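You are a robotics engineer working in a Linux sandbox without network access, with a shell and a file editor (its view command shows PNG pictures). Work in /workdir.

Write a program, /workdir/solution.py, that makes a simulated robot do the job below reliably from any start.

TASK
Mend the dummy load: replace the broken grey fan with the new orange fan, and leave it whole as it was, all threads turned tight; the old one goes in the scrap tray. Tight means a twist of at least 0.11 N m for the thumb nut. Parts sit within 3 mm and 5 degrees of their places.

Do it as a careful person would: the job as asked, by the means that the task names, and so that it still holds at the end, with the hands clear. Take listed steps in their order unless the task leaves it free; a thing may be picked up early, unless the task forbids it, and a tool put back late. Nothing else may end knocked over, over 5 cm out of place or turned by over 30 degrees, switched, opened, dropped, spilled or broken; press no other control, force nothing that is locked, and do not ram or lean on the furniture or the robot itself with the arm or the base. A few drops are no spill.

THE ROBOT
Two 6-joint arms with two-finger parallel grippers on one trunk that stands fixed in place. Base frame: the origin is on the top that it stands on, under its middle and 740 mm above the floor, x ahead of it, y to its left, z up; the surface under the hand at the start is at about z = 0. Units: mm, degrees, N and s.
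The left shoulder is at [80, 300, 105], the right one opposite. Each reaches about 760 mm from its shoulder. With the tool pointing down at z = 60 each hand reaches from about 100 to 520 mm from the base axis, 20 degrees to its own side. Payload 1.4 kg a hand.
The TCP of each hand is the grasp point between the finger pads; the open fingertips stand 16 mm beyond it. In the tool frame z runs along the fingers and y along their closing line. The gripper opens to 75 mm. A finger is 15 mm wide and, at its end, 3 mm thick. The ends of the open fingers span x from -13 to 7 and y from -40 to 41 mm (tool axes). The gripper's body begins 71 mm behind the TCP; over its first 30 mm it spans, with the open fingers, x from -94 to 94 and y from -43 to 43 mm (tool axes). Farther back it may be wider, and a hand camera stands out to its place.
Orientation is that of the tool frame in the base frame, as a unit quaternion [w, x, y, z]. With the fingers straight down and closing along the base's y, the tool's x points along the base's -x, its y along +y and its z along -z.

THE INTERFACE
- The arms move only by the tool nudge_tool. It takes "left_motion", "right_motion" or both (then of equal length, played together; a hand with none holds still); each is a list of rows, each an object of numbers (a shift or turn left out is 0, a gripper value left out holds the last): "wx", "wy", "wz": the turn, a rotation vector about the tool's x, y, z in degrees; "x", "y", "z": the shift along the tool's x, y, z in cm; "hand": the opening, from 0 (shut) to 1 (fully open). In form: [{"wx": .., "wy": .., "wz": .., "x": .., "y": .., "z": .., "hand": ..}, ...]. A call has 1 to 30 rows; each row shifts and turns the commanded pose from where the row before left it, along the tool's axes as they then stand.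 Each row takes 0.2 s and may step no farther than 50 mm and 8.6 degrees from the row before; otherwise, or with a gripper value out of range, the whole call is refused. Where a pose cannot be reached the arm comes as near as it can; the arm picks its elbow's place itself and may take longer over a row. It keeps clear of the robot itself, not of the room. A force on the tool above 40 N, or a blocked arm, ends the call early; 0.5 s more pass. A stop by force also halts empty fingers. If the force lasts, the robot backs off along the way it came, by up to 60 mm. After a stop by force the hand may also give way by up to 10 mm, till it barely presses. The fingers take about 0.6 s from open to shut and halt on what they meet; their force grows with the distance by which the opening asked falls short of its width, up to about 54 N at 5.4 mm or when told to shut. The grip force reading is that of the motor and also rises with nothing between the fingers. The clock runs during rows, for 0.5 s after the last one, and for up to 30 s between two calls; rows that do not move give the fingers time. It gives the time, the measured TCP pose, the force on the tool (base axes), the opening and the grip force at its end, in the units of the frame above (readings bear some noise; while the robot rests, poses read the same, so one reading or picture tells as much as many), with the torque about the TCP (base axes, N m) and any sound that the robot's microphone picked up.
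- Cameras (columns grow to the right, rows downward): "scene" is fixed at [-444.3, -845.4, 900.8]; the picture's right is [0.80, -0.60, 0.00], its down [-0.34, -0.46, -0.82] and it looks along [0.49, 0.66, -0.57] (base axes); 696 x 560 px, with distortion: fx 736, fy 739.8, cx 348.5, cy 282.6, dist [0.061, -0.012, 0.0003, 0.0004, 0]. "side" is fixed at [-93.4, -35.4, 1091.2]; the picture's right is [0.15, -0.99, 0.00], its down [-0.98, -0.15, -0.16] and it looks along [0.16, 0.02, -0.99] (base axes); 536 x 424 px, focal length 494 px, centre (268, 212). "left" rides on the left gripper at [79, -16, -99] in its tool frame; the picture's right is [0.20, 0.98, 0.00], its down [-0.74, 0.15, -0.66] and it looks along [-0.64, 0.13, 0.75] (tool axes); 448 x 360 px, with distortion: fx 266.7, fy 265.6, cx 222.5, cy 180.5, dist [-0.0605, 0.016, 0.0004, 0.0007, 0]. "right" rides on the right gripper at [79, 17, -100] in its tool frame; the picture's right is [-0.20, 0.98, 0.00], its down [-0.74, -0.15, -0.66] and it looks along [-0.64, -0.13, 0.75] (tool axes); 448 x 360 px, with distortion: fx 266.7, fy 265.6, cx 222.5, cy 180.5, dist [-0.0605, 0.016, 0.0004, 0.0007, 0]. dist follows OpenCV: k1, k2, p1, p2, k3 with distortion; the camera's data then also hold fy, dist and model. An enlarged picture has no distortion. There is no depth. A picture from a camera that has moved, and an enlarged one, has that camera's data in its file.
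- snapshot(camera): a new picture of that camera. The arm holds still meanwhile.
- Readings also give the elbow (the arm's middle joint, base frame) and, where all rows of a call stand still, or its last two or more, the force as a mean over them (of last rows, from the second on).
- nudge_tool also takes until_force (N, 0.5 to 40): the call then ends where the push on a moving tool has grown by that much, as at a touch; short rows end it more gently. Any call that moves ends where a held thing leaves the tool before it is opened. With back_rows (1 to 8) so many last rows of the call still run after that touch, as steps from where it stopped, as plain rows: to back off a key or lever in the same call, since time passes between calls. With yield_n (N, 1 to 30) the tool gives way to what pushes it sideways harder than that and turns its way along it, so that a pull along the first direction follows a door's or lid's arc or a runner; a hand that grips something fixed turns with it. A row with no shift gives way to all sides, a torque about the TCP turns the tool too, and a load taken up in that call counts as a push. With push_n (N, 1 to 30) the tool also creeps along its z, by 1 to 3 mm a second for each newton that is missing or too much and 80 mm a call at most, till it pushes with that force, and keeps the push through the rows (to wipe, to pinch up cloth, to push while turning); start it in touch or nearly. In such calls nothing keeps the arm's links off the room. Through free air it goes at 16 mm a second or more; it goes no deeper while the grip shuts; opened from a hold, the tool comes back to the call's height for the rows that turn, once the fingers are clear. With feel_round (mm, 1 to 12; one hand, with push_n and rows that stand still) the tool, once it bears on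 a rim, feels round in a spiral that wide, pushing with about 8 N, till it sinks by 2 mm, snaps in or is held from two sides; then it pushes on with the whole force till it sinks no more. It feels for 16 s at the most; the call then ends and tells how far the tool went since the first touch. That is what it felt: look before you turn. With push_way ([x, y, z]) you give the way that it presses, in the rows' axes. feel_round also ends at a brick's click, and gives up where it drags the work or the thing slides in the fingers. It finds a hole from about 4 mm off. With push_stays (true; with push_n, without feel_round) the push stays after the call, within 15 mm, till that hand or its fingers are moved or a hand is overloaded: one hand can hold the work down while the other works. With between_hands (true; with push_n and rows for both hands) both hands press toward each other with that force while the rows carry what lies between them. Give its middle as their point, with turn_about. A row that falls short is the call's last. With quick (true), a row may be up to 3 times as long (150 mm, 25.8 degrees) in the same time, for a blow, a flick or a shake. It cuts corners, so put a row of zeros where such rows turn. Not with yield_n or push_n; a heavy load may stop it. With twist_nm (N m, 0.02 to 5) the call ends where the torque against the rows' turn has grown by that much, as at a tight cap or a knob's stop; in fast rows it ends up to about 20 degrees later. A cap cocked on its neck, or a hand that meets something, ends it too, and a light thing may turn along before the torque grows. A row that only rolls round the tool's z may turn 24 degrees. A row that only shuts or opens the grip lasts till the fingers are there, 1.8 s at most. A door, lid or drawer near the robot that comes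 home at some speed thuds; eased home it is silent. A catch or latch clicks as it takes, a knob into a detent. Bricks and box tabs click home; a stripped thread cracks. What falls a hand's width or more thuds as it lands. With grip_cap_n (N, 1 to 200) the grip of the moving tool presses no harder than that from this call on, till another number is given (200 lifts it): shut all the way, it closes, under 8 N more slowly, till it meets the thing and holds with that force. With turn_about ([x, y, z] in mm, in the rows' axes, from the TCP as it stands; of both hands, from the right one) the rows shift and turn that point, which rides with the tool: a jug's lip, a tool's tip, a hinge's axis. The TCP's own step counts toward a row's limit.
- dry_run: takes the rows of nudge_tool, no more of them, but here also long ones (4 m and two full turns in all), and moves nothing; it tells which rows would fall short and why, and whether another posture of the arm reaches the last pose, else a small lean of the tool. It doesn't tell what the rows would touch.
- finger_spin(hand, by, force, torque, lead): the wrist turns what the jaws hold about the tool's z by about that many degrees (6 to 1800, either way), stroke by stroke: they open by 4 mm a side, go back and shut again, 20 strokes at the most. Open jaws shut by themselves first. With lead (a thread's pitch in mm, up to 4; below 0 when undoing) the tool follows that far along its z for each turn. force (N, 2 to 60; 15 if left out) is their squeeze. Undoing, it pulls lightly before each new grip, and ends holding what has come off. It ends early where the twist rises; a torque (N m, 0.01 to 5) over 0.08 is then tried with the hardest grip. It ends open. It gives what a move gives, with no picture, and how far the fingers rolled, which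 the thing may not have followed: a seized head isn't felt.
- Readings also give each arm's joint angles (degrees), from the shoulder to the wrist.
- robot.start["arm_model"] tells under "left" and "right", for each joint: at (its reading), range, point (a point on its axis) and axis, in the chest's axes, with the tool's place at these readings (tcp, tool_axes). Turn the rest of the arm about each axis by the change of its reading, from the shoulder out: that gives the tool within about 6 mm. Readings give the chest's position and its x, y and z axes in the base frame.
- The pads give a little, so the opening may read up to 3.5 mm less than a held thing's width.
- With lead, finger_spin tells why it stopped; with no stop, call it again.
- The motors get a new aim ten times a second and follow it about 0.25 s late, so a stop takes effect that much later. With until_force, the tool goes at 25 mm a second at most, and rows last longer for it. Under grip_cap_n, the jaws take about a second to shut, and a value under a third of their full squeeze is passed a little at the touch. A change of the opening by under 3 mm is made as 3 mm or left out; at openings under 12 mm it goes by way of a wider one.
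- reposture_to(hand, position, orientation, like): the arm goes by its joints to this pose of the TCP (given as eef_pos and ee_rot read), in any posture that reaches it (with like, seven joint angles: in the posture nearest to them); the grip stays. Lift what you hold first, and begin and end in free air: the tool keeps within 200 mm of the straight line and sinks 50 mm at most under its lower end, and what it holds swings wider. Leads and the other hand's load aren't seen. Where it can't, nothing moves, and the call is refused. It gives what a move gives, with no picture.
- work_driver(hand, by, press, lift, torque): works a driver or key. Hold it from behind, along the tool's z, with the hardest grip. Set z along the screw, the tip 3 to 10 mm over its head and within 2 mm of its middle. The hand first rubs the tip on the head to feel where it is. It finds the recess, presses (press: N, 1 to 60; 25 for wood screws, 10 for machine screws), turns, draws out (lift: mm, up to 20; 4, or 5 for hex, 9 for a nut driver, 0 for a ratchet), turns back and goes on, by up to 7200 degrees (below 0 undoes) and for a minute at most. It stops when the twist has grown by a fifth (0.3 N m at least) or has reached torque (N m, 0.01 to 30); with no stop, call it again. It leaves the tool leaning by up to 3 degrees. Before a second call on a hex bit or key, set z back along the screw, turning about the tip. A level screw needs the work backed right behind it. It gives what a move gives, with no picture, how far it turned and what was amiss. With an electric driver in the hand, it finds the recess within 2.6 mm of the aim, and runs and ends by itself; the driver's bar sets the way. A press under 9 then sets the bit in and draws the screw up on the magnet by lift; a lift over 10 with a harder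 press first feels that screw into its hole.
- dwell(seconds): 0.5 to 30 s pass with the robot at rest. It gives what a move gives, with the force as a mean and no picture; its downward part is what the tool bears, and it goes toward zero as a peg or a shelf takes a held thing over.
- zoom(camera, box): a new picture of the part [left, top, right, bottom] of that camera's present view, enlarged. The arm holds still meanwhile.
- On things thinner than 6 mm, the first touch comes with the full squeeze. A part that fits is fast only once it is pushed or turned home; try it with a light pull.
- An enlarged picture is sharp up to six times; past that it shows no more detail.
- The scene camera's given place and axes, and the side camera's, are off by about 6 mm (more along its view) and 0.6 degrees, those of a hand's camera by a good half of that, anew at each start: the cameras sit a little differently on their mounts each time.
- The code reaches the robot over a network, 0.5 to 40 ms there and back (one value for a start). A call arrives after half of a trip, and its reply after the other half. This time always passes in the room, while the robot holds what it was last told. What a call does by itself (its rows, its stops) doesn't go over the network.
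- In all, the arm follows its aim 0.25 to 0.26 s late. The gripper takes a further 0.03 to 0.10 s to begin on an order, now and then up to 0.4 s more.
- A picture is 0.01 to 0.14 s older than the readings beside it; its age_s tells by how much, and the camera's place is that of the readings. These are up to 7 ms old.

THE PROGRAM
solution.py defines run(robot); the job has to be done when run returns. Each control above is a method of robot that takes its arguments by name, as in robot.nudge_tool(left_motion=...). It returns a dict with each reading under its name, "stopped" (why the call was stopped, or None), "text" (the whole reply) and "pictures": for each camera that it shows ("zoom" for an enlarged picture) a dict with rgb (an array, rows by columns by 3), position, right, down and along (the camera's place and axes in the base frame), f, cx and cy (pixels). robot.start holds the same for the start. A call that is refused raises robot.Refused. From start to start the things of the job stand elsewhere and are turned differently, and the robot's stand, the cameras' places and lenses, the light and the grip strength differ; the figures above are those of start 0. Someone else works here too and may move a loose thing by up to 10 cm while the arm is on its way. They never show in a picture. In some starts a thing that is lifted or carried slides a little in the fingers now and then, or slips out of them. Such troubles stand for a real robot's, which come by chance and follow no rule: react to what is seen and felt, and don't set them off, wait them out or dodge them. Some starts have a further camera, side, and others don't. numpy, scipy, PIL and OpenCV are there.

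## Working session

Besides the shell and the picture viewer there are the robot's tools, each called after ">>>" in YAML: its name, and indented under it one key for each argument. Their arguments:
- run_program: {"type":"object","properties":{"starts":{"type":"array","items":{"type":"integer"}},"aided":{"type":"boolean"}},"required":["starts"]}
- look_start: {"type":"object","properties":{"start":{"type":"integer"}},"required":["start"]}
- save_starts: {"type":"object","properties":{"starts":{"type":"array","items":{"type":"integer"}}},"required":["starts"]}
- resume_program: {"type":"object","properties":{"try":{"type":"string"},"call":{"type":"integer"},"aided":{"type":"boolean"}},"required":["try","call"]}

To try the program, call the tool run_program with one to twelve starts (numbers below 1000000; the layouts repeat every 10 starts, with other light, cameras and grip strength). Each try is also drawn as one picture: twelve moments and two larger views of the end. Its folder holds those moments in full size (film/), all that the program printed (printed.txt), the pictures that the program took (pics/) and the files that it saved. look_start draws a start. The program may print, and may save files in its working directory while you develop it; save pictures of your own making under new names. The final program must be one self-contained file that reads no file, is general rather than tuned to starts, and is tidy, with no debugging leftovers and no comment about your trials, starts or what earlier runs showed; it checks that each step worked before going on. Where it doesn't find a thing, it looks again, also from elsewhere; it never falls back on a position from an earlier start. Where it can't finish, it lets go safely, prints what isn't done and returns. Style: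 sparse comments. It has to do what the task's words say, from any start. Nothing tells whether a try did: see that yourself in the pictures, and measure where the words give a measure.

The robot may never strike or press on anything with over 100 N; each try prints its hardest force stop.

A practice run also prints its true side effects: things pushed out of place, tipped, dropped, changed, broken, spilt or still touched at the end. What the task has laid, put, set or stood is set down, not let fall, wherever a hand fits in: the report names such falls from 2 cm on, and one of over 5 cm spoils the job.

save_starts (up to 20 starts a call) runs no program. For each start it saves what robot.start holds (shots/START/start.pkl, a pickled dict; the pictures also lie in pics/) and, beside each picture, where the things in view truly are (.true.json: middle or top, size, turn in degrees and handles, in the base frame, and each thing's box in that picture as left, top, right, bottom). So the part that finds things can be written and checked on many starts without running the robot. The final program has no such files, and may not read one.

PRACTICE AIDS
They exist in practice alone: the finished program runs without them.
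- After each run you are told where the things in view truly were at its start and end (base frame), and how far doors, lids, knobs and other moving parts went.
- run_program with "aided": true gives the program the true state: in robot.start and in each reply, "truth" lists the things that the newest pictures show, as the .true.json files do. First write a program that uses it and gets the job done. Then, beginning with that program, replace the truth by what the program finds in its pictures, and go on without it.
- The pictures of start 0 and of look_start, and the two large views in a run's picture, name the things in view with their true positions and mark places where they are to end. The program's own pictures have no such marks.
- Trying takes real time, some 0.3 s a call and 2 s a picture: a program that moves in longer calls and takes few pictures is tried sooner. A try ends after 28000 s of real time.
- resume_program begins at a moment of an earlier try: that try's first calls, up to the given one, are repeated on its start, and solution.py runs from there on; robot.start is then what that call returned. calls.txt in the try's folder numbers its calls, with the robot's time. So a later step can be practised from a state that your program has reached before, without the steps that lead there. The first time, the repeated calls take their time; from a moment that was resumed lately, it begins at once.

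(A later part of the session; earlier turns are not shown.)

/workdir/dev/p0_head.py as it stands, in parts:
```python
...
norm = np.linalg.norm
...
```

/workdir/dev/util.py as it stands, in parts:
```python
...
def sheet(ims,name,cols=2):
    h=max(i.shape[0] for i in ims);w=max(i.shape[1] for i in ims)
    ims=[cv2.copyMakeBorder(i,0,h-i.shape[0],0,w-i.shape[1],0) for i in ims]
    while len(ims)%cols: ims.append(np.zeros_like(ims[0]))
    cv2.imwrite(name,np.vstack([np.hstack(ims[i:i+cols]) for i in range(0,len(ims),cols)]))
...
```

```bash
cd /workdir; dev/log 023_start59 70 128 200 | grep -E "^ (nut|pull)|quick" | cut -c1-130; echo; for r in 023_start5?; do :; done; for n in 0 1 2 3 4 5 6 7 8 9; do echo -n "5$n: "; grep -E "^  pull|^  done|^  started" runs/023_start5$n/moves.txt | awk '{if($1=="pull") printf "%s:%.1f(%s) ",$2,$3,$NF; else if ($1=="started") printf "S "; else printf "| "}'; echo; done
```

```text
#76 t=153.2 left rows=12 {'quick': True} p=[124.5, 122.6, 112.3] F=[-1.5, -2.1, 1.4] Mz=0.01 w=35.3 g=0.1
 nut [ 0.04 0.17 0.53 -0.31 0.09 0.07] [0.76 0.23 0.09 0.53 0.36 0.62]
#80 t=157.7 left rows=14 {'quick': True} p=[130.7, 124.2, 112.2] F=[1.0, -1.6, 1.2] Mz=-0.06 w=19.0 g=54.7
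#82 t=162.7 left rows=18 {'quick': True} p=[123.9, 122.5, 112.4] F=[-0.3, -1.3, 0.1] Mz=-0.01 w=35.0 g=0.1
#84 t=167.6 left rows=14 {'quick': True} p=[130.5, 124.6, 112.0] F=[0.6, -0.9, 0.5] Mz=-0.04 w=19.0 g=26.9
#86 t=172.6 left rows=18 {'quick': True} p=[123.8, 122.1, 112.9] F=[-1.2, -1.5, 1.3] Mz=0.03 w=35.0 g=0.0
#88 t=177.4 left rows=14 {'quick': True} p=[130.6, 124.5, 112.3] F=[0.8, -1.1, 0.3] Mz=-0.03 w=19.4 g=26.8
#90 t=182.4 left rows=18 {'quick': True} p=[123.7, 123.2, 112.7] F=[0.1, -1.5, 1.5] Mz=0.02 w=35.3 g=0.1
 nut [-0.01 0.28 2.09 -0.16 0.17 0.12] [ 1.42 -0.74 -0.43 0.11 0.01 0.45]
#94 t=187.5 left rows=14 {'quick': True} p=[130.6, 124.9, 112.3] F=[0.9, 0.1, 0.8] Mz=-0.04 w=19.4 g=27.0
#96 t=192.6 left rows=18 {'quick': True} p=[123.4, 122.8, 111.2] F=[-0.2, -0.3, 0.2] Mz=-0.02 w=35.3 g=0.0
#98 t=197.4 left rows=14 {'quick': True} p=[131.2, 125.0, 110.7] F=[1.7, -0.3, -0.8] Mz=-0.08 w=19.4 g=26.6
#100 t=202.5 left rows=18 {'quick': True} p=[123.5, 123.4, 112.2] F=[0.1, -1.4, 1.0] Mz=0.0 w=34.6 g=0.1
#102 t=207.1 left rows=14 {'quick': True} p=[131.3, 125.6, 111.7] F=[0.0, -1.1, 1.0] Mz=-0.05 w=19.4 g=26.1
#104 t=212.6 left rows=18 {'quick': True} p=[123.1, 123.1, 111.8] F=[-0.5, -1.5, 1.8] Mz=0.0 w=35.3 g=0.1
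 nut [ 0.06 0.32 3.64 -0.16 0.05 0.1 ] [ 1.95 -0.29 0.48 0.27 -0.07 0.05]
#108 t=217.7 left rows=14 {'quick': True} p=[131.1, 125.4, 111.3] F=[0.4, -0.9, -0.4] Mz=-0.02 w=19.0 g=26.2
 pull 5 0.005574806734273352 [-0.8, 1.4, -4.0]
#112 t=225.0 left rows=18 {'quick': True} p=[123.9, 123.3, 112.2] F=[0.1, -0.9, 1.3] Mz=0.0 w=35.3 g=0.0
#114 t=229.6 left rows=14 {'quick': True} p=[130.8, 124.6, 111.5] F=[0.7, -1.3, -0.2] Mz=-0.04 w=19.4 g=27.3
 pull 5 0.0528740213815837 [-0.6, 0.6, -5.2]
#118 t=236.9 left rows=18 {'quick': True} p=[124.7, 122.6, 111.0] F=[-1.2, -2.0, 0.8] Mz=0.01 w=35.3 g=0.0
#120 t=241.6 left rows=14 {'quick': True} p=[130.8, 124.7, 111.0] F=[1.5, -0.9, 1.4] Mz=-0.05 w=19.4 g=27.5
 pull 5 1.3033743366701884 [-0.1, 2.1, -1.9]
#124 t=248.9 left rows=18 {'quick': True} p=[123.9, 122.9, 111.6] F=[-0.4, -1.5, 1.7] Mz=0.04 w=35.3 g=0.0
 nut [ 0.14 0.12 4.88 -0.22 0.11 0.13] [ 1.06 -0.16 0.93 0.29 -0.28 0.39]
#128 t=254.0 left rows=14 {'quick': True} p=[130.9, 125.4, 111.4] F=[0.9, -1.4, 1.0] Mz=-0.04 w=19.4 g=26.3

50: | 5:0.4(-10.9]) 5:0.4(-10.6]) 5:6.6(-2.0]) | 5:0.5(-7.7]) 5:0.1(-7.8]) 5:4.1(-3.1]) | 6:6.1(-1.4]) | 6:5.2(-2.7]) | | | S 5:0.4(-7.9]) | S 5:0.3(-10.5]) | 
51: | 5:0.2(-9.6]) 5:0.3(-9.8]) 5:5.4(-2.5]) | 5:0.2(-6.9]) 5:0.3(-6.3]) 5:0.4(-6.3]) 5:3.5(-1.2]) | 6:4.3(-1.9]) | 6:4.5(-3.4]) | | | S 5:0.3(-11.1]) | S 5:0.5(-7.4]) | 
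52: | 5:0.1(-8.2]) 5:0.5(-8.4]) 5:4.2(-2.4]) | 5:0.2(-9.5]) 5:0.2(-9.7]) 5:4.8(-1.9]) | 6:5.9(-2.5]) | 6:5.3(-2.6]) | | | S 5:0.4(-8.0]) | S 5:0.6(-7.7]) | 
53: | 5:0.3(-7.6]) 5:0.2(-7.7]) 5:6.0(-2.0]) | 5:0.5(-10.7]) 5:0.3(-10.0]) 5:5.2(-2.3]) | 6:6.7(-0.6]) | 6:3.9(-2.3]) 6:5.5(-2.3]) | | | S 5:0.6(-7.4]) | S 5:4.4(-1.8]) S 5:0.9(-10.1]) | 
54: | 5:0.6(-10.0]) 5:0.4(-8.8]) 5:5.7(-1.5]) | 5:0.3(-9.5]) 5:0.4(-9.0]) 5:0.3(-9.7]) 5:8.1(-2.5]) | 6:5.4(-1.5]) | 6:4.7(-1.7]) | | | S 5:0.6(-9.3]) | 
55: | 5:0.3(-7.7]) 5:0.4(-7.9]) 5:0.9(-1.3]) 5:2.4(-1.5]) | 5:0.2(-7.9]) 5:0.4(-8.3]) 5:4.4(-2.0]) | 6:4.4(-1.8]) | 6:4.5(-2.4]) | | | S 5:0.5(-9.7]) | S 5:0.6(-9.8]) | 
56: | 5:0.2(-7.8]) 5:0.4(-9.1]) 5:0.3(-8.6]) 5:3.5(-1.5]) | 5:0.1(-9.9]) 5:0.3(-10.1]) 5:0.3(-9.1]) 5:5.4(-1.9]) | 6:5.0(-2.0]) | 6:5.4(-2.6]) | | | S 5:0.2(-7.9]) | S 5:0.4(-7.0]) | 
57: | 5:0.3(-8.2]) 5:0.3(-9.4]) 5:4.9(-1.8]) | 5:0.3(-8.7]) 5:4.8(-2.6]) | 6:4.8(-1.3]) | 6:5.1(-1.8]) | | | S 5:0.6(-11.0]) | S 5:0.5(-9.6]) | 
58: | 5:0.5(-10.4]) 5:4.5(-1.0]) | 5:0.5(-9.3]) 5:0.4(-9.2]) 5:3.8(-2.1]) | 6:6.6(-1.8]) | 6:4.4(-1.0]) | | | S 5:0.6(-8.1]) | S 5:0.2(-8.2]) | 
59: | 5:0.3(-9.4]) 5:0.2(-10.5]) 5:5.2(-2.1]) | 5:0.0(-4.0]) 5:0.1(-5.2]) 5:1.3(-1.9]) 5:1.6(-1.9]) 5:1.3(-2.5]) 5:1.3(-2.5]) 5:1.5(-1.9]) 5:1.7(-1.7]) 5:1.6(-2.5]) | 6:6.3(-1.6]) | 6:7.5(-2.4]) | | | S 5:1.1(-8.3]) | 
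```

```bash
cd /workdir; ls runs/023_start51/ runs/023_start51/film; sed -n 40,50p runs/023_start51/calls.txt | cut -c1-400; dev/log 023_start51 4 30 160 | grep -E "^ (nut|pull)|quick"; grep -E "^#(41|44|45|46) " runs/023_start51/moves.txt | cut -c1-300
```

```text
runs/023_start51/:
calls.txt
cp_0.pkl
cp_1.pkl
cp_2.pkl
cp_3.pkl
cp_4.pkl
cp_5.pkl
cp_6.pkl
cp_7.pkl
cp_8.pkl
film
film.png
fits
moves.txt
pics
printed.txt
solution.py

runs/023_start51/film:
00_0s.png
01_40s.png
02_67s.png
03_100s.png
04_153s.png
05_198s.png
06_275s.png
07_342s.png
08_479s.png
09_665s.png
10_738s.png
11_853s.png
40 81.9 s nudge_tool
41 85.8 s nudge_tool
42 85.9 s zoom
43 86.0 s zoom
44 87.6 s nudge_tool
45 90.7 s nudge_tool
46 91.7 s nudge_tool
47 95.6 s nudge_tool
48 97.1 s nudge_tool
49 98.0 s nudge_tool
50 99.0 s nudge_tool
#13 t=28.9 left rows=12 {'quick': True} p=[207.7, 57.5, 106.1] F=[-0.8, 0.1, 0.8] Mz=0.05 w=35.0 g=0.1
 nut [-0.02 0.23 0.47 -0.05 0.08 -0.11] [-1.44 0.51 0.89 -0.3 0.22 -0.12]
#17 t=33.3 left rows=13 {'quick': True} p=[203.8, 55.9, 107.5] F=[0.6, -1.4, -0.6] Mz=-0.07 w=19.4 g=54.4
#19 t=38.2 left rows=17 {'quick': True} p=[207.9, 57.7, 106.0] F=[-0.3, 0.3, 1.5] Mz=0.02 w=35.3 g=0.1
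#21 t=42.8 left rows=13 {'quick': True} p=[203.7, 55.7, 106.4] F=[0.4, -0.8, -0.8] Mz=-0.07 w=19.4 g=25.4
#23 t=47.7 left rows=17 {'quick': True} p=[207.1, 57.2, 106.0] F=[-1.2, 0.0, 0.8] Mz=0.03 w=35.3 g=0.0
#25 t=52.3 left rows=13 {'quick': True} p=[203.9, 56.7, 106.6] F=[1.6, -0.8, 0.3] Mz=-0.03 w=19.4 g=25.6
#27 t=57.3 left rows=17 {'quick': True} p=[207.4, 59.1, 106.0] F=[0.0, -1.3, 1.9] Mz=0.06 w=35.3 g=0.1
 nut [ 0.08 0.28 2.23 -0.09 0.05 -0.08] [-1.2 -1.16 0.97 -0.53 0.16 -0.03]
#41 t=85.8 nudge_tool left rows=17 {'quick': True} p=[205.8, 59.3, 104.5] q=[66.6, -1.5, 0.0, 110.6, 71.3, 89.2, -112.1] F=[-0.3, -0.2, 0.3] M=[0.01, 0.02, 0.02] w=35.3 g=0.0 {}
#44 t=87.6 nudge_tool left rows=1 {'grip_cap_n': 30} p=[206.6, 58.1, 103.7] q=[66.5, -1.3, 0.0, 110.6, 71.0, 89.1, -112.4] F=[-0.9, -0.2, 2.8] M=[0.01, 0.01, 0.0] w=19.4 g=26.5 {}
#45 t=90.7 nudge_tool left rows=13 {'quick': True} p=[184.7, 59.7, 106.2] q=[51.1, -1.2, 0.0, 110.8, 73.2, 86.2, 104.6] F=[0.2, -1.7, -1.4] M=[-0.31, 0.32, -1.06] w=19.8 g=27.9 {}
#46 t=91.7 nudge_tool left rows=1 {} p=[192.8, 59.2, 107.7] q=[50.6, -1.9, 0.0, 110.9, 72.8, 86.9, 110.6] F=[-0.7, -0.3, -0.5] M=[-0.04, -0.01, 0.0] w=35.0 g=0.6 {}
```

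```bash
cd /workdir; dev/log 023_start52 372 640 200 | grep -E "^ (nut|twist|tight)|twist_nm" | sed 's/stopped in row/row/; s/(left hand): the torque against the turn grew/T/' | cut -c1-200 | awk '/^ twist/{printf " [%.0f %.2f %.1f]",$2,$3,$4; next}{printf "\n%s",$0}'
```

```text
 nut [-0.18 0.32 4.83 -0.07 -0.06 -0.08] [ 1.65 -0.63 0.99 -0.18 0.29 0.37]
#377 t=555.6 left rows=12 {'quick': True, 'twist_nm': 0.12} p=[229.4, 25.9, 104.3] F=[1.5, -1.2, 1.6] Mz=0.07 w=19.6 g=18.0
#381 t=565.5 left rows=12 {'quick': True, 'twist_nm': 0.12} p=[228.7, 26.1, 104.0] F=[1.7, -1.3, 2.6] Mz=0.03 w=19.6 g=19.2
#385 t=574.8 left rows=12 {'quick': True, 'twist_nm': 0.12} p=[227.5, 24.0, 105.5] F=[-0.3, 1.9, -1.8] Mz=-0.07 w=19.2 g=17.4 {'stopped': 'row 9 (left hand): the torque grew by the amount a [67 -0.02 -0.6] [63 -0.00 -1.1] [59 0.00 -1.0] [55 -0.00 -0.8] [51 0.01 -1.1]
 nut [-0.18 0.32 3.72 -0.01 -0.09 -0.08] [ 2.57 -3.27 2.66 -0.94 -0.93 0.2 ]
#409 t=602.2 left rows=12 {'quick': True, 'twist_nm': 0.12} p=[229.0, 25.7, 105.6] F=[0.8, -1.0, 3.7] Mz=-0.05 w=19.2 g=18.3 {'stopped': 'row 8 (left hand): the torque grew by the amount as [114 -0.01 -0.7] [110 -0.01 -1.0] [106 -0.02 -0.7] [102 0.01 -0.8] [98 -0.03 -0.8]
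#431 t=629.2 left rows=12 {'quick': True, 'twist_nm': 0.12} p=[227.4, 23.6, 105.5] F=[0.6, 1.1, -1.0] Mz=-0.11 w=19.2 g=16.8 {'stopped': 'row 9 (left hand): the torque grew by the amount as [66 -0.01 -0.8] [62 0.00 -0.8] [58 -0.01 -1.0] [54 -0.00 -1.0] [50 -0.04 -0.8]
#453 t=656.2 left rows=12 {'quick': True, 'twist_nm': 0.12} p=[228.8, 25.3, 105.4] F=[-2.7, 1.9, -1.5] Mz=0.05 w=19.2 g=17.6 {'stopped': 'row 9 (left hand): the torque grew by the amount as [94 -0.03 -0.8] [90 -0.03 -0.8] [86 -0.01 -0.8] [82 -0.02 -0.8] [78 -0.01 -0.8]
 nut [-0.14 0.24 2.92 -0.02 -0.08 -0.02] [ 1.63 -3.12 2.49 -0.78 -0.59 -0.13]
#477 t=684.0 left rows=12 {'quick': True, 'twist_nm': 0.12} p=[227.6, 24.5, 105.4] F=[0.0, 2.2, -2.5] Mz=-0.12 w=19.2 g=18.2 {'stopped': 'row 9 (left hand): the torque grew by the amount as [66 0.01 -0.8] [62 -0.01 -1.0] [58 0.01 -1.2] [54 -0.00 -1.1] [50 -0.00 -1.1]
#499 t=711.1 left rows=12 {'quick': True, 'twist_nm': 0.12} p=[229.2, 26.0, 105.6] F=[-1.7, -0.4, -0.1] Mz=-0.16 w=19.2 g=20.2 {'stopped': 'row 8 (left hand): the torque grew by the amount  [107 -0.01 -0.8] [103 -0.03 -0.9] [99 -0.03 -0.7] [95 -0.04 -0.8] [91 -0.01 -0.9]
#521 t=737.3 left rows=12 {'quick': True, 'twist_nm': 0.12} p=[229.0, 25.9, 105.5] F=[-1.9, 2.4, -1.5] Mz=-0.14 w=19.2 g=19.5 {'stopped': 'row 9 (left hand): the torque grew by the amount a [102 -0.02 -0.8] [98 -0.02 -0.8] [94 -0.02 -0.9] [90 -0.01 -0.6] [86 -0.04 -0.8]
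 nut [-0.15 0.24 2.12 0.02 -0.07 -0.01] [-0.11 -0.56 1.64 -0.29 -0.18 -0.27]
#545 t=764.2 left rows=12 {'quick': True, 'twist_nm': 0.12} p=[229.0, 26.3, 105.4] F=[-2.2, -0.3, -0.5] Mz=-0.2 w=19.2 g=19.5 {'stopped': 'row 8 (left hand): the torque grew by the amount a [104 -0.03 -0.6] [100 -0.02 -0.7] [96 -0.00 -0.7] [92 -0.01 -0.6] [88 0.00 -0.8]
#567 t=790.7 left rows=12 {'quick': True, 'twist_nm': 0.12} p=[228.9, 25.9, 105.3] F=[-2.5, 2.3, -1.8] Mz=-0.02 w=19.2 g=20.4 {'stopped': 'row 9 (left hand): the torque grew by the amount a [93 -0.01 -0.8] [89 -0.03 -1.0] [85 -0.04 -0.8] [81 -0.03 -0.8] [77 -0.00 -1.0]
#589 t=817.8 left rows=12 {'quick': True, 'twist_nm': 0.12} p=[227.8, 24.5, 105.3] F=[-0.6, 2.7, -1.4] Mz=-0.09 w=19.2 g=18.1 {'stopped': 'row 9 (left hand): the torque grew by the amount a [64 -0.02 -1.0] [60 0.00 -0.6] [56 -0.02 -0.9] [52 0.02 -1.0] [48 -0.04 -1.0]
 nut [-0.05 0.19 1.3 -0.04 -0.1 0.01] [-0.15 -0.52 2.13 -0.3 -0.21 -0.11]
#613 t=843.9 left rows=12 {'quick': True, 'twist_nm': 0.12} p=[227.8, 25.8, 105.3] F=[3.0, -0.7, 2.6] Mz=-0.2 w=19.6 g=19.6 {'stopped': 'row 4 (left hand): the torque grew by the amount ask [183 0.09 -1.4] [179 0.13 -1.1] [175 0.14 -1.4] [171 0.15 -1.4] [167 0.17 -1.5] [163 0.21 -1.7]
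 tight [-0.28 0.12 -0.05 0.15 -0.12 0.01] dum[190,20,41]y137t0 ora[192,23,61]y137t0 fan[190,20,80]y138t0 thu[226,21,88]y-58t0 thu[155,19,88]y-70t0 gre[296,-206,17]y87t0 scr[277,-204,14]y87t0
```

```bash
cd /workdir; dev/log 023_start53 436 690 230 | grep -E "^ (nut|twist|tight|lowered|aligned|started|pull|TROUBLE|dum|identify)|twist_nm|look_on" | sed 's/stopped in row/row/; s/(left hand): the torque against the turn grew/T/' | cut -c1-230 | awk '/^ twist/{printf " [%.0f %.2f %.1f]",$2,$3,$4; next}{printf "\n%s",$0}'
```

```text
 aligned [-0.76 -0.29 4.97 0.16 0.02 0.23]
 aligned [-0.23 -0.66 3.76 -0.13 -0.04 -0.04]
 lowered [ 0.36 0.35 0.06 -0.18 0.21 -0.04] 1.7000000000000028 [0.1, 2.5, 7.5] dum[343,303,41]y-79t0 ora[339,303,61]y-79t0 fan[342,303,81]y-79t0 thu[313,322,92]y144t0 thu[372,283,88]y94t0 gre[427,541,17]y-141t0 scr[436,555,14]y-11
#466 t=635.4 left rows=30 {'twist_nm': 0.15} p=[313.5, 327.0, 106.4] F=[0.4, 1.5, 2.6] Mz=-0.03 w=19.5 g=21.1 {'stopped': 'row 3 (left hand): the torque grew by the amount asked; the commanded pose is now the measured o
 started [0.4, 1.5, 2.6] dum[343,303,41]y-79t0 ora[339,303,61]y-79t0 fan[342,303,81]y-79t0 thu[313,322,92]y141t0 thu[372,283,88]y94t0 gre[427,541,17]y-141t0 scr[436,555,14]y-111t0
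 pull 5 4.353491837336151 [-0.6, 0.0, -1.8]
 aligned [-1.27 -0.46 4.75 0.08 0.09 0.23]
 aligned [ 0.35 -1.04 4.7 -0.25 0.18 -0.17]
 aligned [-0.13 0.16 5.26 0.2 0.36 0.07]
 lowered [ 0.36 0.32 0.11 -0.18 0.23 0.16] 1.7000000000000028 [0.5, 0.5, 8.3] dum[343,303,41]y-79t0 ora[339,303,61]y-79t0 fan[342,303,81]y-79t0 thu[313,322,92]y145t0 thu[372,283,88]y94t0 gre[427,541,17]y-141t0 scr[436,555,14]y-111
#491 t=652.5 left rows=30 {'twist_nm': 0.15} p=[313.2, 328.0, 106.8] F=[1.9, 1.7, 1.9] Mz=-0.03 w=19.5 g=21.6 {'stopped': 'row 4 (left hand): the torque grew by the amount asked; the commanded pose is now the measured o
 started [1.9, 1.7, 1.9] dum[343,303,41]y-79t0 ora[339,303,61]y-79t0 fan[342,303,81]y-79t0 thu[313,322,92]y141t0 thu[372,283,88]y94t0 gre[427,541,17]y-141t0 scr[436,555,14]y-111t0
 pull 5 0.9412524909093918 [0.8, -2.1, -10.1]
 0499_122_look_on_load share=0.78 n=102 d=[ 0.44 -0.44 0.72 0.31 0.41 0.03] 
 nut [ 0.4 0.24 4.73 -0.34 0.38 0.03] [ 0.72 0.87 1.01 0.02 -0.36 -0.12]
#501 t=665.2 left rows=13 {'quick': True, 'twist_nm': 0.12} p=[312.3, 324.3, 110.1] F=[1.8, 0.1, 1.7] Mz=0.04 w=19.5 g=19.2
#505 t=673.0 left rows=13 {'quick': True, 'twist_nm': 0.12} p=[313.6, 332.2, 106.0] F=[1.9, 2.3, 1.7] Mz=0.0 w=19.5 g=19.4 {'stopped': 'row 4 (left hand): the torque grew by the amount asked; the commanded pose is now t [205 -0.01 -1.0] [201 0.08 -0.6] [197 0.10 -1.4] [193 0.19 -1.7] [189 0.20 -1.7]
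 0527_124_look_on_load share=0.15 n=91 d=[ 0.02 -0.19 -5.42 0.11 0.07 0.06] 
 TROUBLE Lost('the thumb nut is not where it was') Traceback (most recent call last):
 e = self.look_on_load(arm, nut)
 dum[339,306,41]y-78t0 ora[335,305,61]y-78t0 fan[338,306,81]y-78t0 thu[310,325,92]y-150t0 thu[369,286,88]y95t0 gre[427,541,17]y-141t0 scr[436,555,14]y-111t0
 0531_126_look_on_load share=0.84 n=100 d=[ 0.83 -0.24 0.57 0.18 -0.06 0.05] 
 0538_130_look_on_load share=0.87 n=104 d=[ 0.11 -0.29 0.39 0.05 0.1 0. ] 
 nut [ 0.28 0.02 4.69 -0.09 0.07 0. ] [ 2.8 -0.09 3.75 0.36 -0.1 -0.29]
#540 t=707.4 left rows=13 {'quick': True, 'twist_nm': 0.12} p=[310.6, 336.7, 104.6] F=[3.2, 0.9, 2.0] Mz=-0.03 w=19.5 g=17.3 {'stopped': 'row 4 (left hand): the torque grew by the amount asked; the commanded pose is now [194 -0.02 -0.7] [190 0.01 -0.6] [186 0.10 -1.2] [182 0.23 -1.7]
 0559_132_look_on_load share=0.05 n=77 d=[ 0.01 -0.07 -3.01 0.02 -0.03 0.01] 
 TROUBLE Lost('the thumb nut is not where it was') Traceback (most recent call last):
 e = self.look_on_load(arm, nut)
 dum[333,309,41]y-77t0 ora[329,309,61]y-77t0 fan[332,310,81]y-77t0 thu[303,328,91]y146t0 thu[363,291,88]y97t0 gre[427,541,17]y-141t0 scr[436,555,14]y-111t0
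 0563_134_look_on_load share=0.84 n=101 d=[ 0.57 -0.28 -0.26 0.23 0.03 -0.02] 
 0570_138_look_on_load share=0.83 n=103 d=[ 0.41 -0.32 0.66 0.18 0.23 0.05] 
 nut [ 0.33 0.27 4.31 -0.18 0.23 0.05] [ 1.34 2.41 1.21 0.33 -0.5 0.1 ]
#572 t=741.0 left rows=13 {'quick': True, 'twist_nm': 0.12} p=[303.2, 331.3, 110.3] F=[2.1, 0.1, 1.4] Mz=0.05 w=19.5 g=18.2
#576 t=749.0 left rows=13 {'quick': True, 'twist_nm': 0.12} p=[303.7, 339.3, 105.2] F=[1.7, 1.1, 2.4] Mz=0.0 w=19.5 g=16.6 {'stopped': 'row 5 (left hand): the torque grew by the amount asked; the commanded pose is now t [196 0.02 -1.0] [192 0.06 -0.9] [188 0.14 -1.6] [184 0.20 -1.6]
 0595_140_look_on_load share=0.06 n=94 d=[ 0.01 -0.05 -1.41 -0.01 -0.09 -0.01] 
 TROUBLE Lost('the thumb nut is not where it was') Traceback (most recent call last):
 e = self.look_on_load(arm, nut)
 dum[327,312,41]y-75t0 ora[323,311,61]y-75t0 fan[326,312,81]y-75t0 thu[296,330,91]y-152t0 thu[357,294,88]y98t0 gre[427,541,17]y-141t0 scr[436,555,14]y-111t0
 0599_142_look_on_load share=0.86 n=100 d=[ 0.88 -0.3 -1.15 0.26 0.16 -0.02] 
 0606_146_look_on_load share=0.81 n=100 d=[ 0.43 -0.3 0.73 0.15 0.37 0.04] 
 nut [ 0.32 0.24 3.48 -0.32 0.24 0.04] [ 2.2 0.22 -0.11 0.29 -0.33 -0.27]
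#608 t=781.9 left rows=13 {'quick': True, 'twist_nm': 0.12} p=[295.3, 331.4, 111.7] F=[2.1, 0.1, 0.8] Mz=0.04 w=19.5 g=17.2
#612 t=789.8 left rows=13 {'quick': True, 'twist_nm': 0.12} p=[296.3, 340.7, 106.5] F=[1.0, 1.1, 1.0] Mz=-0.05 w=19.5 g=18.1 {'stopped': 'row 4 (left hand): the torque grew by the amount asked; the commanded pose is now [205 0.03 -0.7] [201 -0.02 -0.5] [197 0.02 -0.9] [193 0.03 -0.4] [189 -0.01 -0.7]
#634 t=813.9 left rows=13 {'quick': True, 'twist_nm': 0.12} p=[296.6, 342.2, 105.7] F=[1.0, 1.4, 3.1] Mz=-0.01 w=19.2 g=16.4 {'stopped': 'row 4 (left hand): the torque grew by the amount asked; the commanded pose is now [200 -0.01 -0.3] [196 -0.04 -0.4] [192 0.00 -0.6] [188 0.02 -0.9] [184 0.05 -0.6]
 0656_148_look_on_load share=0.84 n=99 d=[ 0.54 -0.22 0.79 0.22 0.36 -0.01] 
 nut [ 0.25 0.37 3.18 -0.3 0.31 -0.01] [ 2.3 0.22 1.19 0.06 -0.4 -0.05]
#658 t=838.9 left rows=13 {'quick': True, 'twist_nm': 0.12} p=[297.6, 341.5, 105.6] F=[1.3, 1.7, 1.5] Mz=-0.08 w=19.2 g=19.4 {'stopped': 'row 5 (left hand): the torque grew by the amount asked; the commanded pose is now [185 0.03 -1.0] [181 0.06 -0.9] [177 0.05 -1.1] [173 0.06 -0.9] [169 0.07 -1.4] [165 0.19 -1.7] [161 0.34 -2.5]
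 0686_150_look_on_load share=0.88 n=103 d=[ 0.49 -0.24 0.57 0.04 0.1 0.04] 
 tight [ 0.33 0.39 3.19 -0.08 0.06 0.04] dum[327,312,41]y-75t0 ora[323,311,61]y-75t0 fan[326,312,81]y-75t0 thu[296,330,90]y-177t0 thu[357,294,88]y98t0 gre[427,541,17]y-141t0 scr[436,555,14]y-111t0
```

```bash
cd /workdir; sed -n '/^#497 /,/^#530 /p' runs/023_start53/moves.txt | grep -v "^  *fit\|dwell" | sed "s/nudge_tool left//; s/'stopped.*/STOP/; s/'quick': True/Q/" | cut -c1-210 | head -40
```

```text
#497 t=659.5  rows=9 {Q} p=[311.9, 328.9, 108.6] q=[-14.7, -11.7, 0.0, 118.9, 68.9, 91.7, 112.1] F=[-0.9, 1.5, 1.3] M=[-0.06, 0.04, -0.06] w=35.5 g=0.0 {}
  nut [ 0.4   0.24  4.73 -0.34  0.38  0.03] [ 0.72  0.87  1.01  0.02 -0.36 -0.12]
#500 t=661.3  rows=1 {'grip_cap_n': 20} p=[312.9, 329.5, 107.8] q=[-14.6, -11.5, 0.0, 118.9, 68.6, 91.8, 112.1] F=[0.0, 1.7, 4.3] M=[-0.01, 0.03, -0.06] w=19.5 g=18.7 {}
#501 t=665.2  rows=13 {Q, 'twist_nm': 0.12} p=[312.3, 324.3, 110.1] q=[4.6, -12.5, 0.0, 119.7, 68.2, 91.0, -110.8] F=[1.8, 0.1, 1.7] M=[-0.09, -0.13, 0.04] w=19.5 g=19.2 {}
#502 t=666.2  rows=1 {} p=[310.3, 324.6, 110.2] q=[4.5, -12.7, 0.0, 119.8, 68.9, 91.2, -112.5] F=[2.1, -0.1, 0.6] M=[0.0, -0.04, 0.02] w=34.5 g=0.1 {}
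#503 t=670.3  rows=18 {Q} p=[311.3, 328.4, 107.4] q=[-14.5, -11.8, 0.0, 119.2, 68.9, 91.8, 112.3] F=[-0.2, 0.6, 1.2] M=[-0.02, 0.04, -0.04] w=34.5 g=0.1 {}
#504 t=671.8  rows=1 {'grip_cap_n': 20} p=[313.1, 329.8, 107.1] q=[-14.6, -11.6, 0.0, 119.2, 68.4, 91.9, 112.3] F=[0.0, 0.6, 3.6] M=[-0.01, 0.08, -0.03] w=19.5 g=18.7 {}
#505 t=673.0  rows=13 {Q, 'twist_nm': 0.12} p=[313.6, 332.2, 106.0] q=[-14.9, -5.2, 0.0, 113.4, 68.1, 92.9, 76.3] F=[1.9, 2.3, 1.7] M=[-0.02, 0.02, 0.0] w=19.5 g=19.4 {STOP
#506 t=673.8 reposture_to left rows=0 {} p=[312.9, 332.2, 105.2] q=[-15.1, -5.9, 0.0, 114.3, 67.7, 92.9, 79.1] F=[-0.8, -2.5, -2.4] M=[0.06, 0.16, 0.02] w=19.5 g=18.5 {}
#507 t=674.5  rows=1 {'grip_cap_n': 200} p=[312.9, 332.5, 105.2] q=[-15.1, -5.8, 0.0, 114.2, 67.4, 92.7, 77.0] F=[-0.6, -0.9, -1.4] M=[0.03, 0.18, 0.08] w=19.0 g=50.3 {}
#508 t=675.7  rows=3 {} p=[313.7, 331.0, 105.0] q=[-14.9, -4.8, 0.0, 113.4, 67.4, 92.4, 72.9] F=[-3.2, 0.0, -2.8] M=[0.13, -0.2, 0.02] w=19.0 g=50.0 {}
  twist 204.55188136479296 -0.009999999999999988 -0.9587139517509655
#511 t=678.8  rows=3 {} p=[314.0, 331.0, 104.8] q=[-14.7, -4.1, 0.0, 112.8, 67.3, 92.2, 68.9] F=[-3.1, -1.0, -2.2] M=[0.24, -0.23, 0.16] w=19.0 g=49.4 {}
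  twist 200.55188136479296 0.08000000000000002 -0.5879616947570412
#514 t=682.0  rows=3 {} p=[313.8, 330.8, 104.8] q=[-14.5, -3.7, 0.0, 112.4, 67.3, 92.2, 66.0] F=[-1.2, -0.9, -2.0] M=[0.26, 0.01, 0.18] w=19.0 g=49.5 {}
  twist 196.55188136479296 0.1 -1.41853647777954
#517 t=685.2  rows=3 {} p=[314.2, 330.7, 104.7] q=[-14.2, -3.1, 0.0, 111.8, 67.3, 92.2, 62.6] F=[-1.7, -1.7, -2.6] M=[0.3, -0.08, 0.27] w=19.0 g=50.1 {}
  twist 192.55188136479296 0.18666666666666668 -1.6993312195492791
#520 t=688.3  rows=3 {} p=[314.2, 330.5, 104.6] q=[-13.9, -2.6, 0.0, 111.3, 67.2, 92.2, 59.1] F=[-1.6, -1.2, -2.8] M=[0.42, -0.03, 0.28] w=19.0 g=50.0 {}
  twist 188.55188136479296 0.20333333333333337 -1.7430256739410979
#523 t=691.1 reposture_to left rows=0 {} p=[315.0, 331.1, 104.5] q=[-13.9, -2.5, 0.0, 111.2, 67.1, 92.3, 58.8] F=[-0.2, -0.6, -0.3] M=[0.18, 0.09, 0.1] w=19.0 g=50.0 {}
#524 t=691.8  rows=1 {} p=[308.3, 333.4, 104.8] q=[-14.1, -2.6, 0.0, 111.2, 68.5, 93.3, 58.6] F=[0.3, 2.7, 1.5] M=[-0.01, 0.08, -0.01] w=35.0 g=0.1 {}
#525 t=692.9  rows=3 {} p=[312.7, 335.4, 127.9] q=[-14.0, -3.0, 0.0, 106.1, 72.5, 93.7, 58.7] F=[0.4, -0.6, -1.6] M=[0.06, 0.01, -0.01] w=35.0 g=0.1 {}
  TROUBLE Lost('the thumb nut is not where it was') Traceback (most recent call last):
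  File "solution.py", line 1869, in put_on
    self.screw(thing)
    ~~~~~~~~~~^^^^^^^
  File "solution.py", line 1845, in screw
    e = self.look_on_load(arm, nut)
  File "solution.py", line 1402, in look_on_load
    raise Lost(thing)
<run_path>.Lost: the thumb nut is not where it was
 dum[339,306,41]y-78t0 ora[335,305,61]y-78t0 fan[338,306,81]y-78t0 thu[310,325,92]y-150t0 thu[369,286,88]y95t0 gre[427,541,17]y-141t0 scr[436,555,14]y-111t0
#528 t=694.3  rows=1 {} p=[310.5, 333.8, 128.2] q=[-13.9, -3.0, 0.0, 106.1, 73.2, 93.5, 58.7] F=[1.6, 0.6, -0.7] M=[0.02, -0.02, 0.02] w=45.0 g=0.2 {}
#529 t=695.2  rows=2 {} p=[313.3, 334.3, 141.0] q=[-13.9, -2.3, 0.0, 102.6, 76.0, 93.5, 58.7] F=[-1.5, 0.7, -2.9] M=[0.04, -0.02, 0.01] w=45.0 g=0.1 {}
#532 t=699.5  rows=16 {} p=[308.6, 327.3, 133.1] q=[-5.0, 1.4, 0.0, 100.9, 74.1, 91.9, -0.1] F=[0.9, 0.0, 1.3] M=[0.07, -0.03, 0.05] w=35.0 g=0.0 {}
#534 t=701.0  rows=3 {} p=[307.0, 328.3, 121.3] q=[-5.4, 0.9, 0.0, 104.0, 71.2, 91.6, -0.6] F=[2.8, -1.0, 0.6] M=[0.01, 0.06, -0.02] w=35.0 g=0.1 {}
#536 t=704.1  rows=12 {Q} p=[307.1, 332.3, 106.0] q=[-15.8, -12.5, 0.0, 120.1, 68.7, 91.6, 111.4] F=[-0.5, 0.7, 0.7] M=[0.02, 0.0, -0.01] w=35.0 g=0.0 {}
  nut [ 0.28  0.02  4.69 -0.09  0.07  0.  ] [ 2.8  -0.09  3.75  0.36 -0.1  -0.29]
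#539 t=706.1  rows=1 {'grip_cap_n': 20} p=[309.0, 333.0, 106.0] q=[-15.8, -12.5, 0.0, 120.2, 68.1, 91.7, 111.6] F=[-1.1, 2.9, 3.4] M=[0.0, 0.02, 0.0] w=19.8 g=17.9 {}
```

```bash
cd /workdir; ls runs/023_start53/fits | grep jpg | sed -n '120,128p'; cat > /tmp/t1.py <<'EOF'
ims=[cv2.imread(f) for f in sorted(glob.glob('/workdir/runs/023_start53/fits/*.jpg')) if any(k in f for k in('0526_','0527_','0537_','0538_'))]
sheet(ims,'/workdir/v/a.png',2)
EOF
dev/mk /tmp/t1.py
```

```text
0489_120_measure.jpg
0498_121_measure.jpg
0499_122_look_on_load.jpg
0526_123_measure.jpg
0527_124_look_on_load.jpg
0530_125_measure.jpg
0531_126_look_on_load.jpg
0533_127_measure.jpg
0535_128_measure.jpg
```

View /workdir/v/a.png

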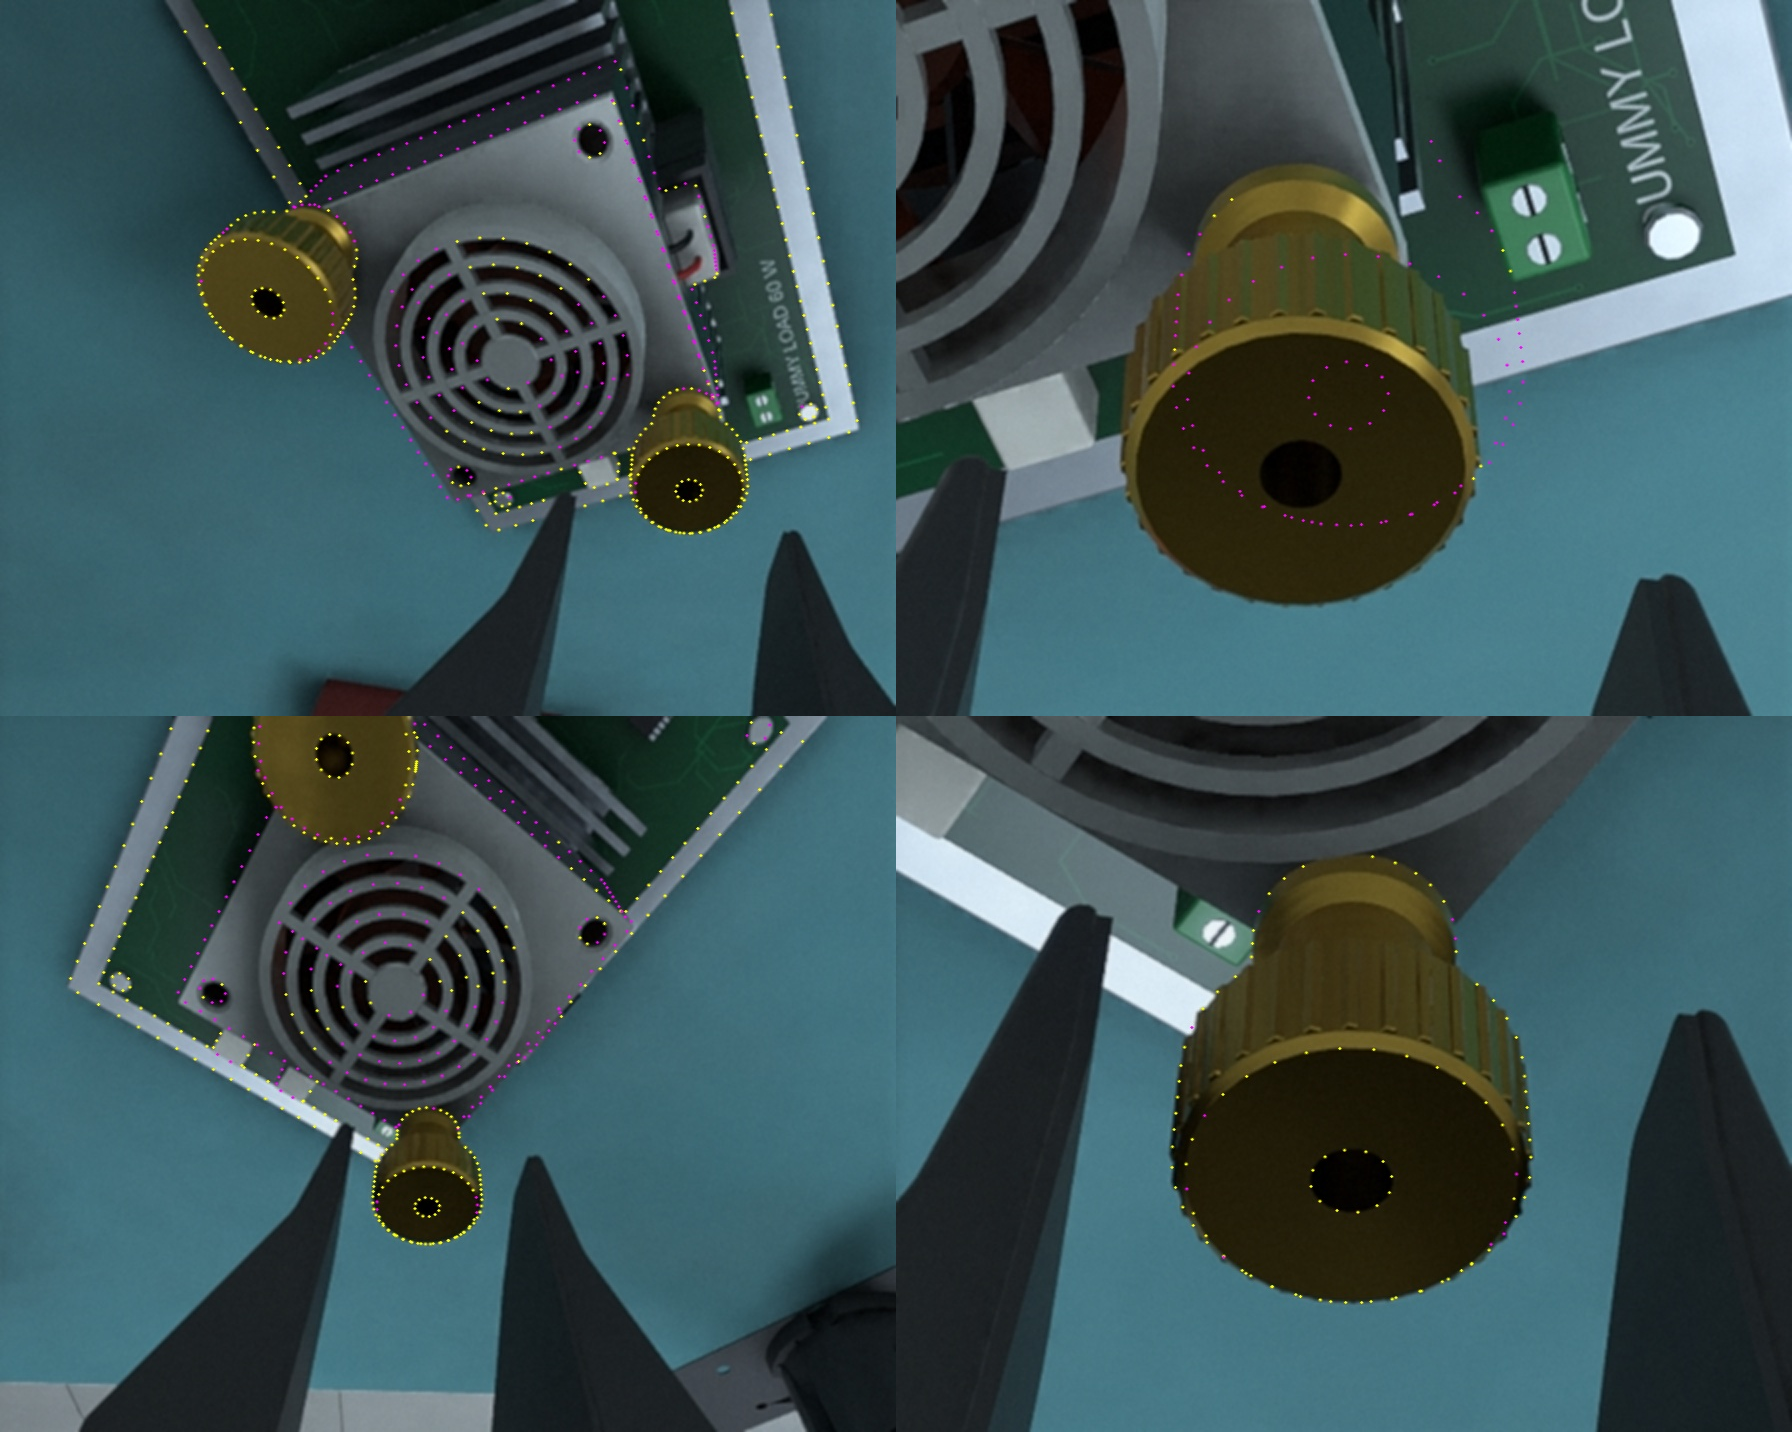

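```bash
cd /workdir; ls runs/023_start53/pics | wc -l; ls runs/023_start53/pics | sed -n '1,6p'; python3 - <<'EOF'
import glob,json
fs=sorted(glob.glob('/workdir/runs/023_start53/pics/*.json'))
import numpy as np
prev=None
for f in fs:
    d=json.load(open(f))
    n=f.split('/')[-1]
    if prev is None: print(d)
    p=np.array(d.get('position',[0,0,0]))
    if 'zoom' in n and prev is not None and 0.25<np.linalg.norm(p-prev[1])<4 and int(n[:3])-int(prev[0][:3])<=1: print(prev[0],n,(p-prev[1]).round(1),d.get('age_s'))
    prev=(n,p)
EOF
```

```text
332
000_left.json
000_left.png
000_right.json
000_right.png
000_scene.json
000_scene.png
{'position': [319.1, 278.7, 212.7], 'right': [-0.206, 0.9784, -0.0122], 'down': [0.7413, 0.1643, 0.6508], 'along': [0.6387, 0.125, -0.7592], 'f': 266.7, 'cx': 222.5, 'cy': 180.5, 'fy': 265.6, 'dist': [-0.0605, 0.016, 0.0004, 0.0007, 0], 'model': 'radial', 'age_s': 0.031}
574_zoom.json 575_zoom.json [-1.4 -0.6  0.8] 0.021
579_zoom.json 580_zoom.json [-0.3 -0.1  0.1] 0.033
738_zoom.json 739_zoom.json [-0.2 -0.1  0.2] 0.042
```

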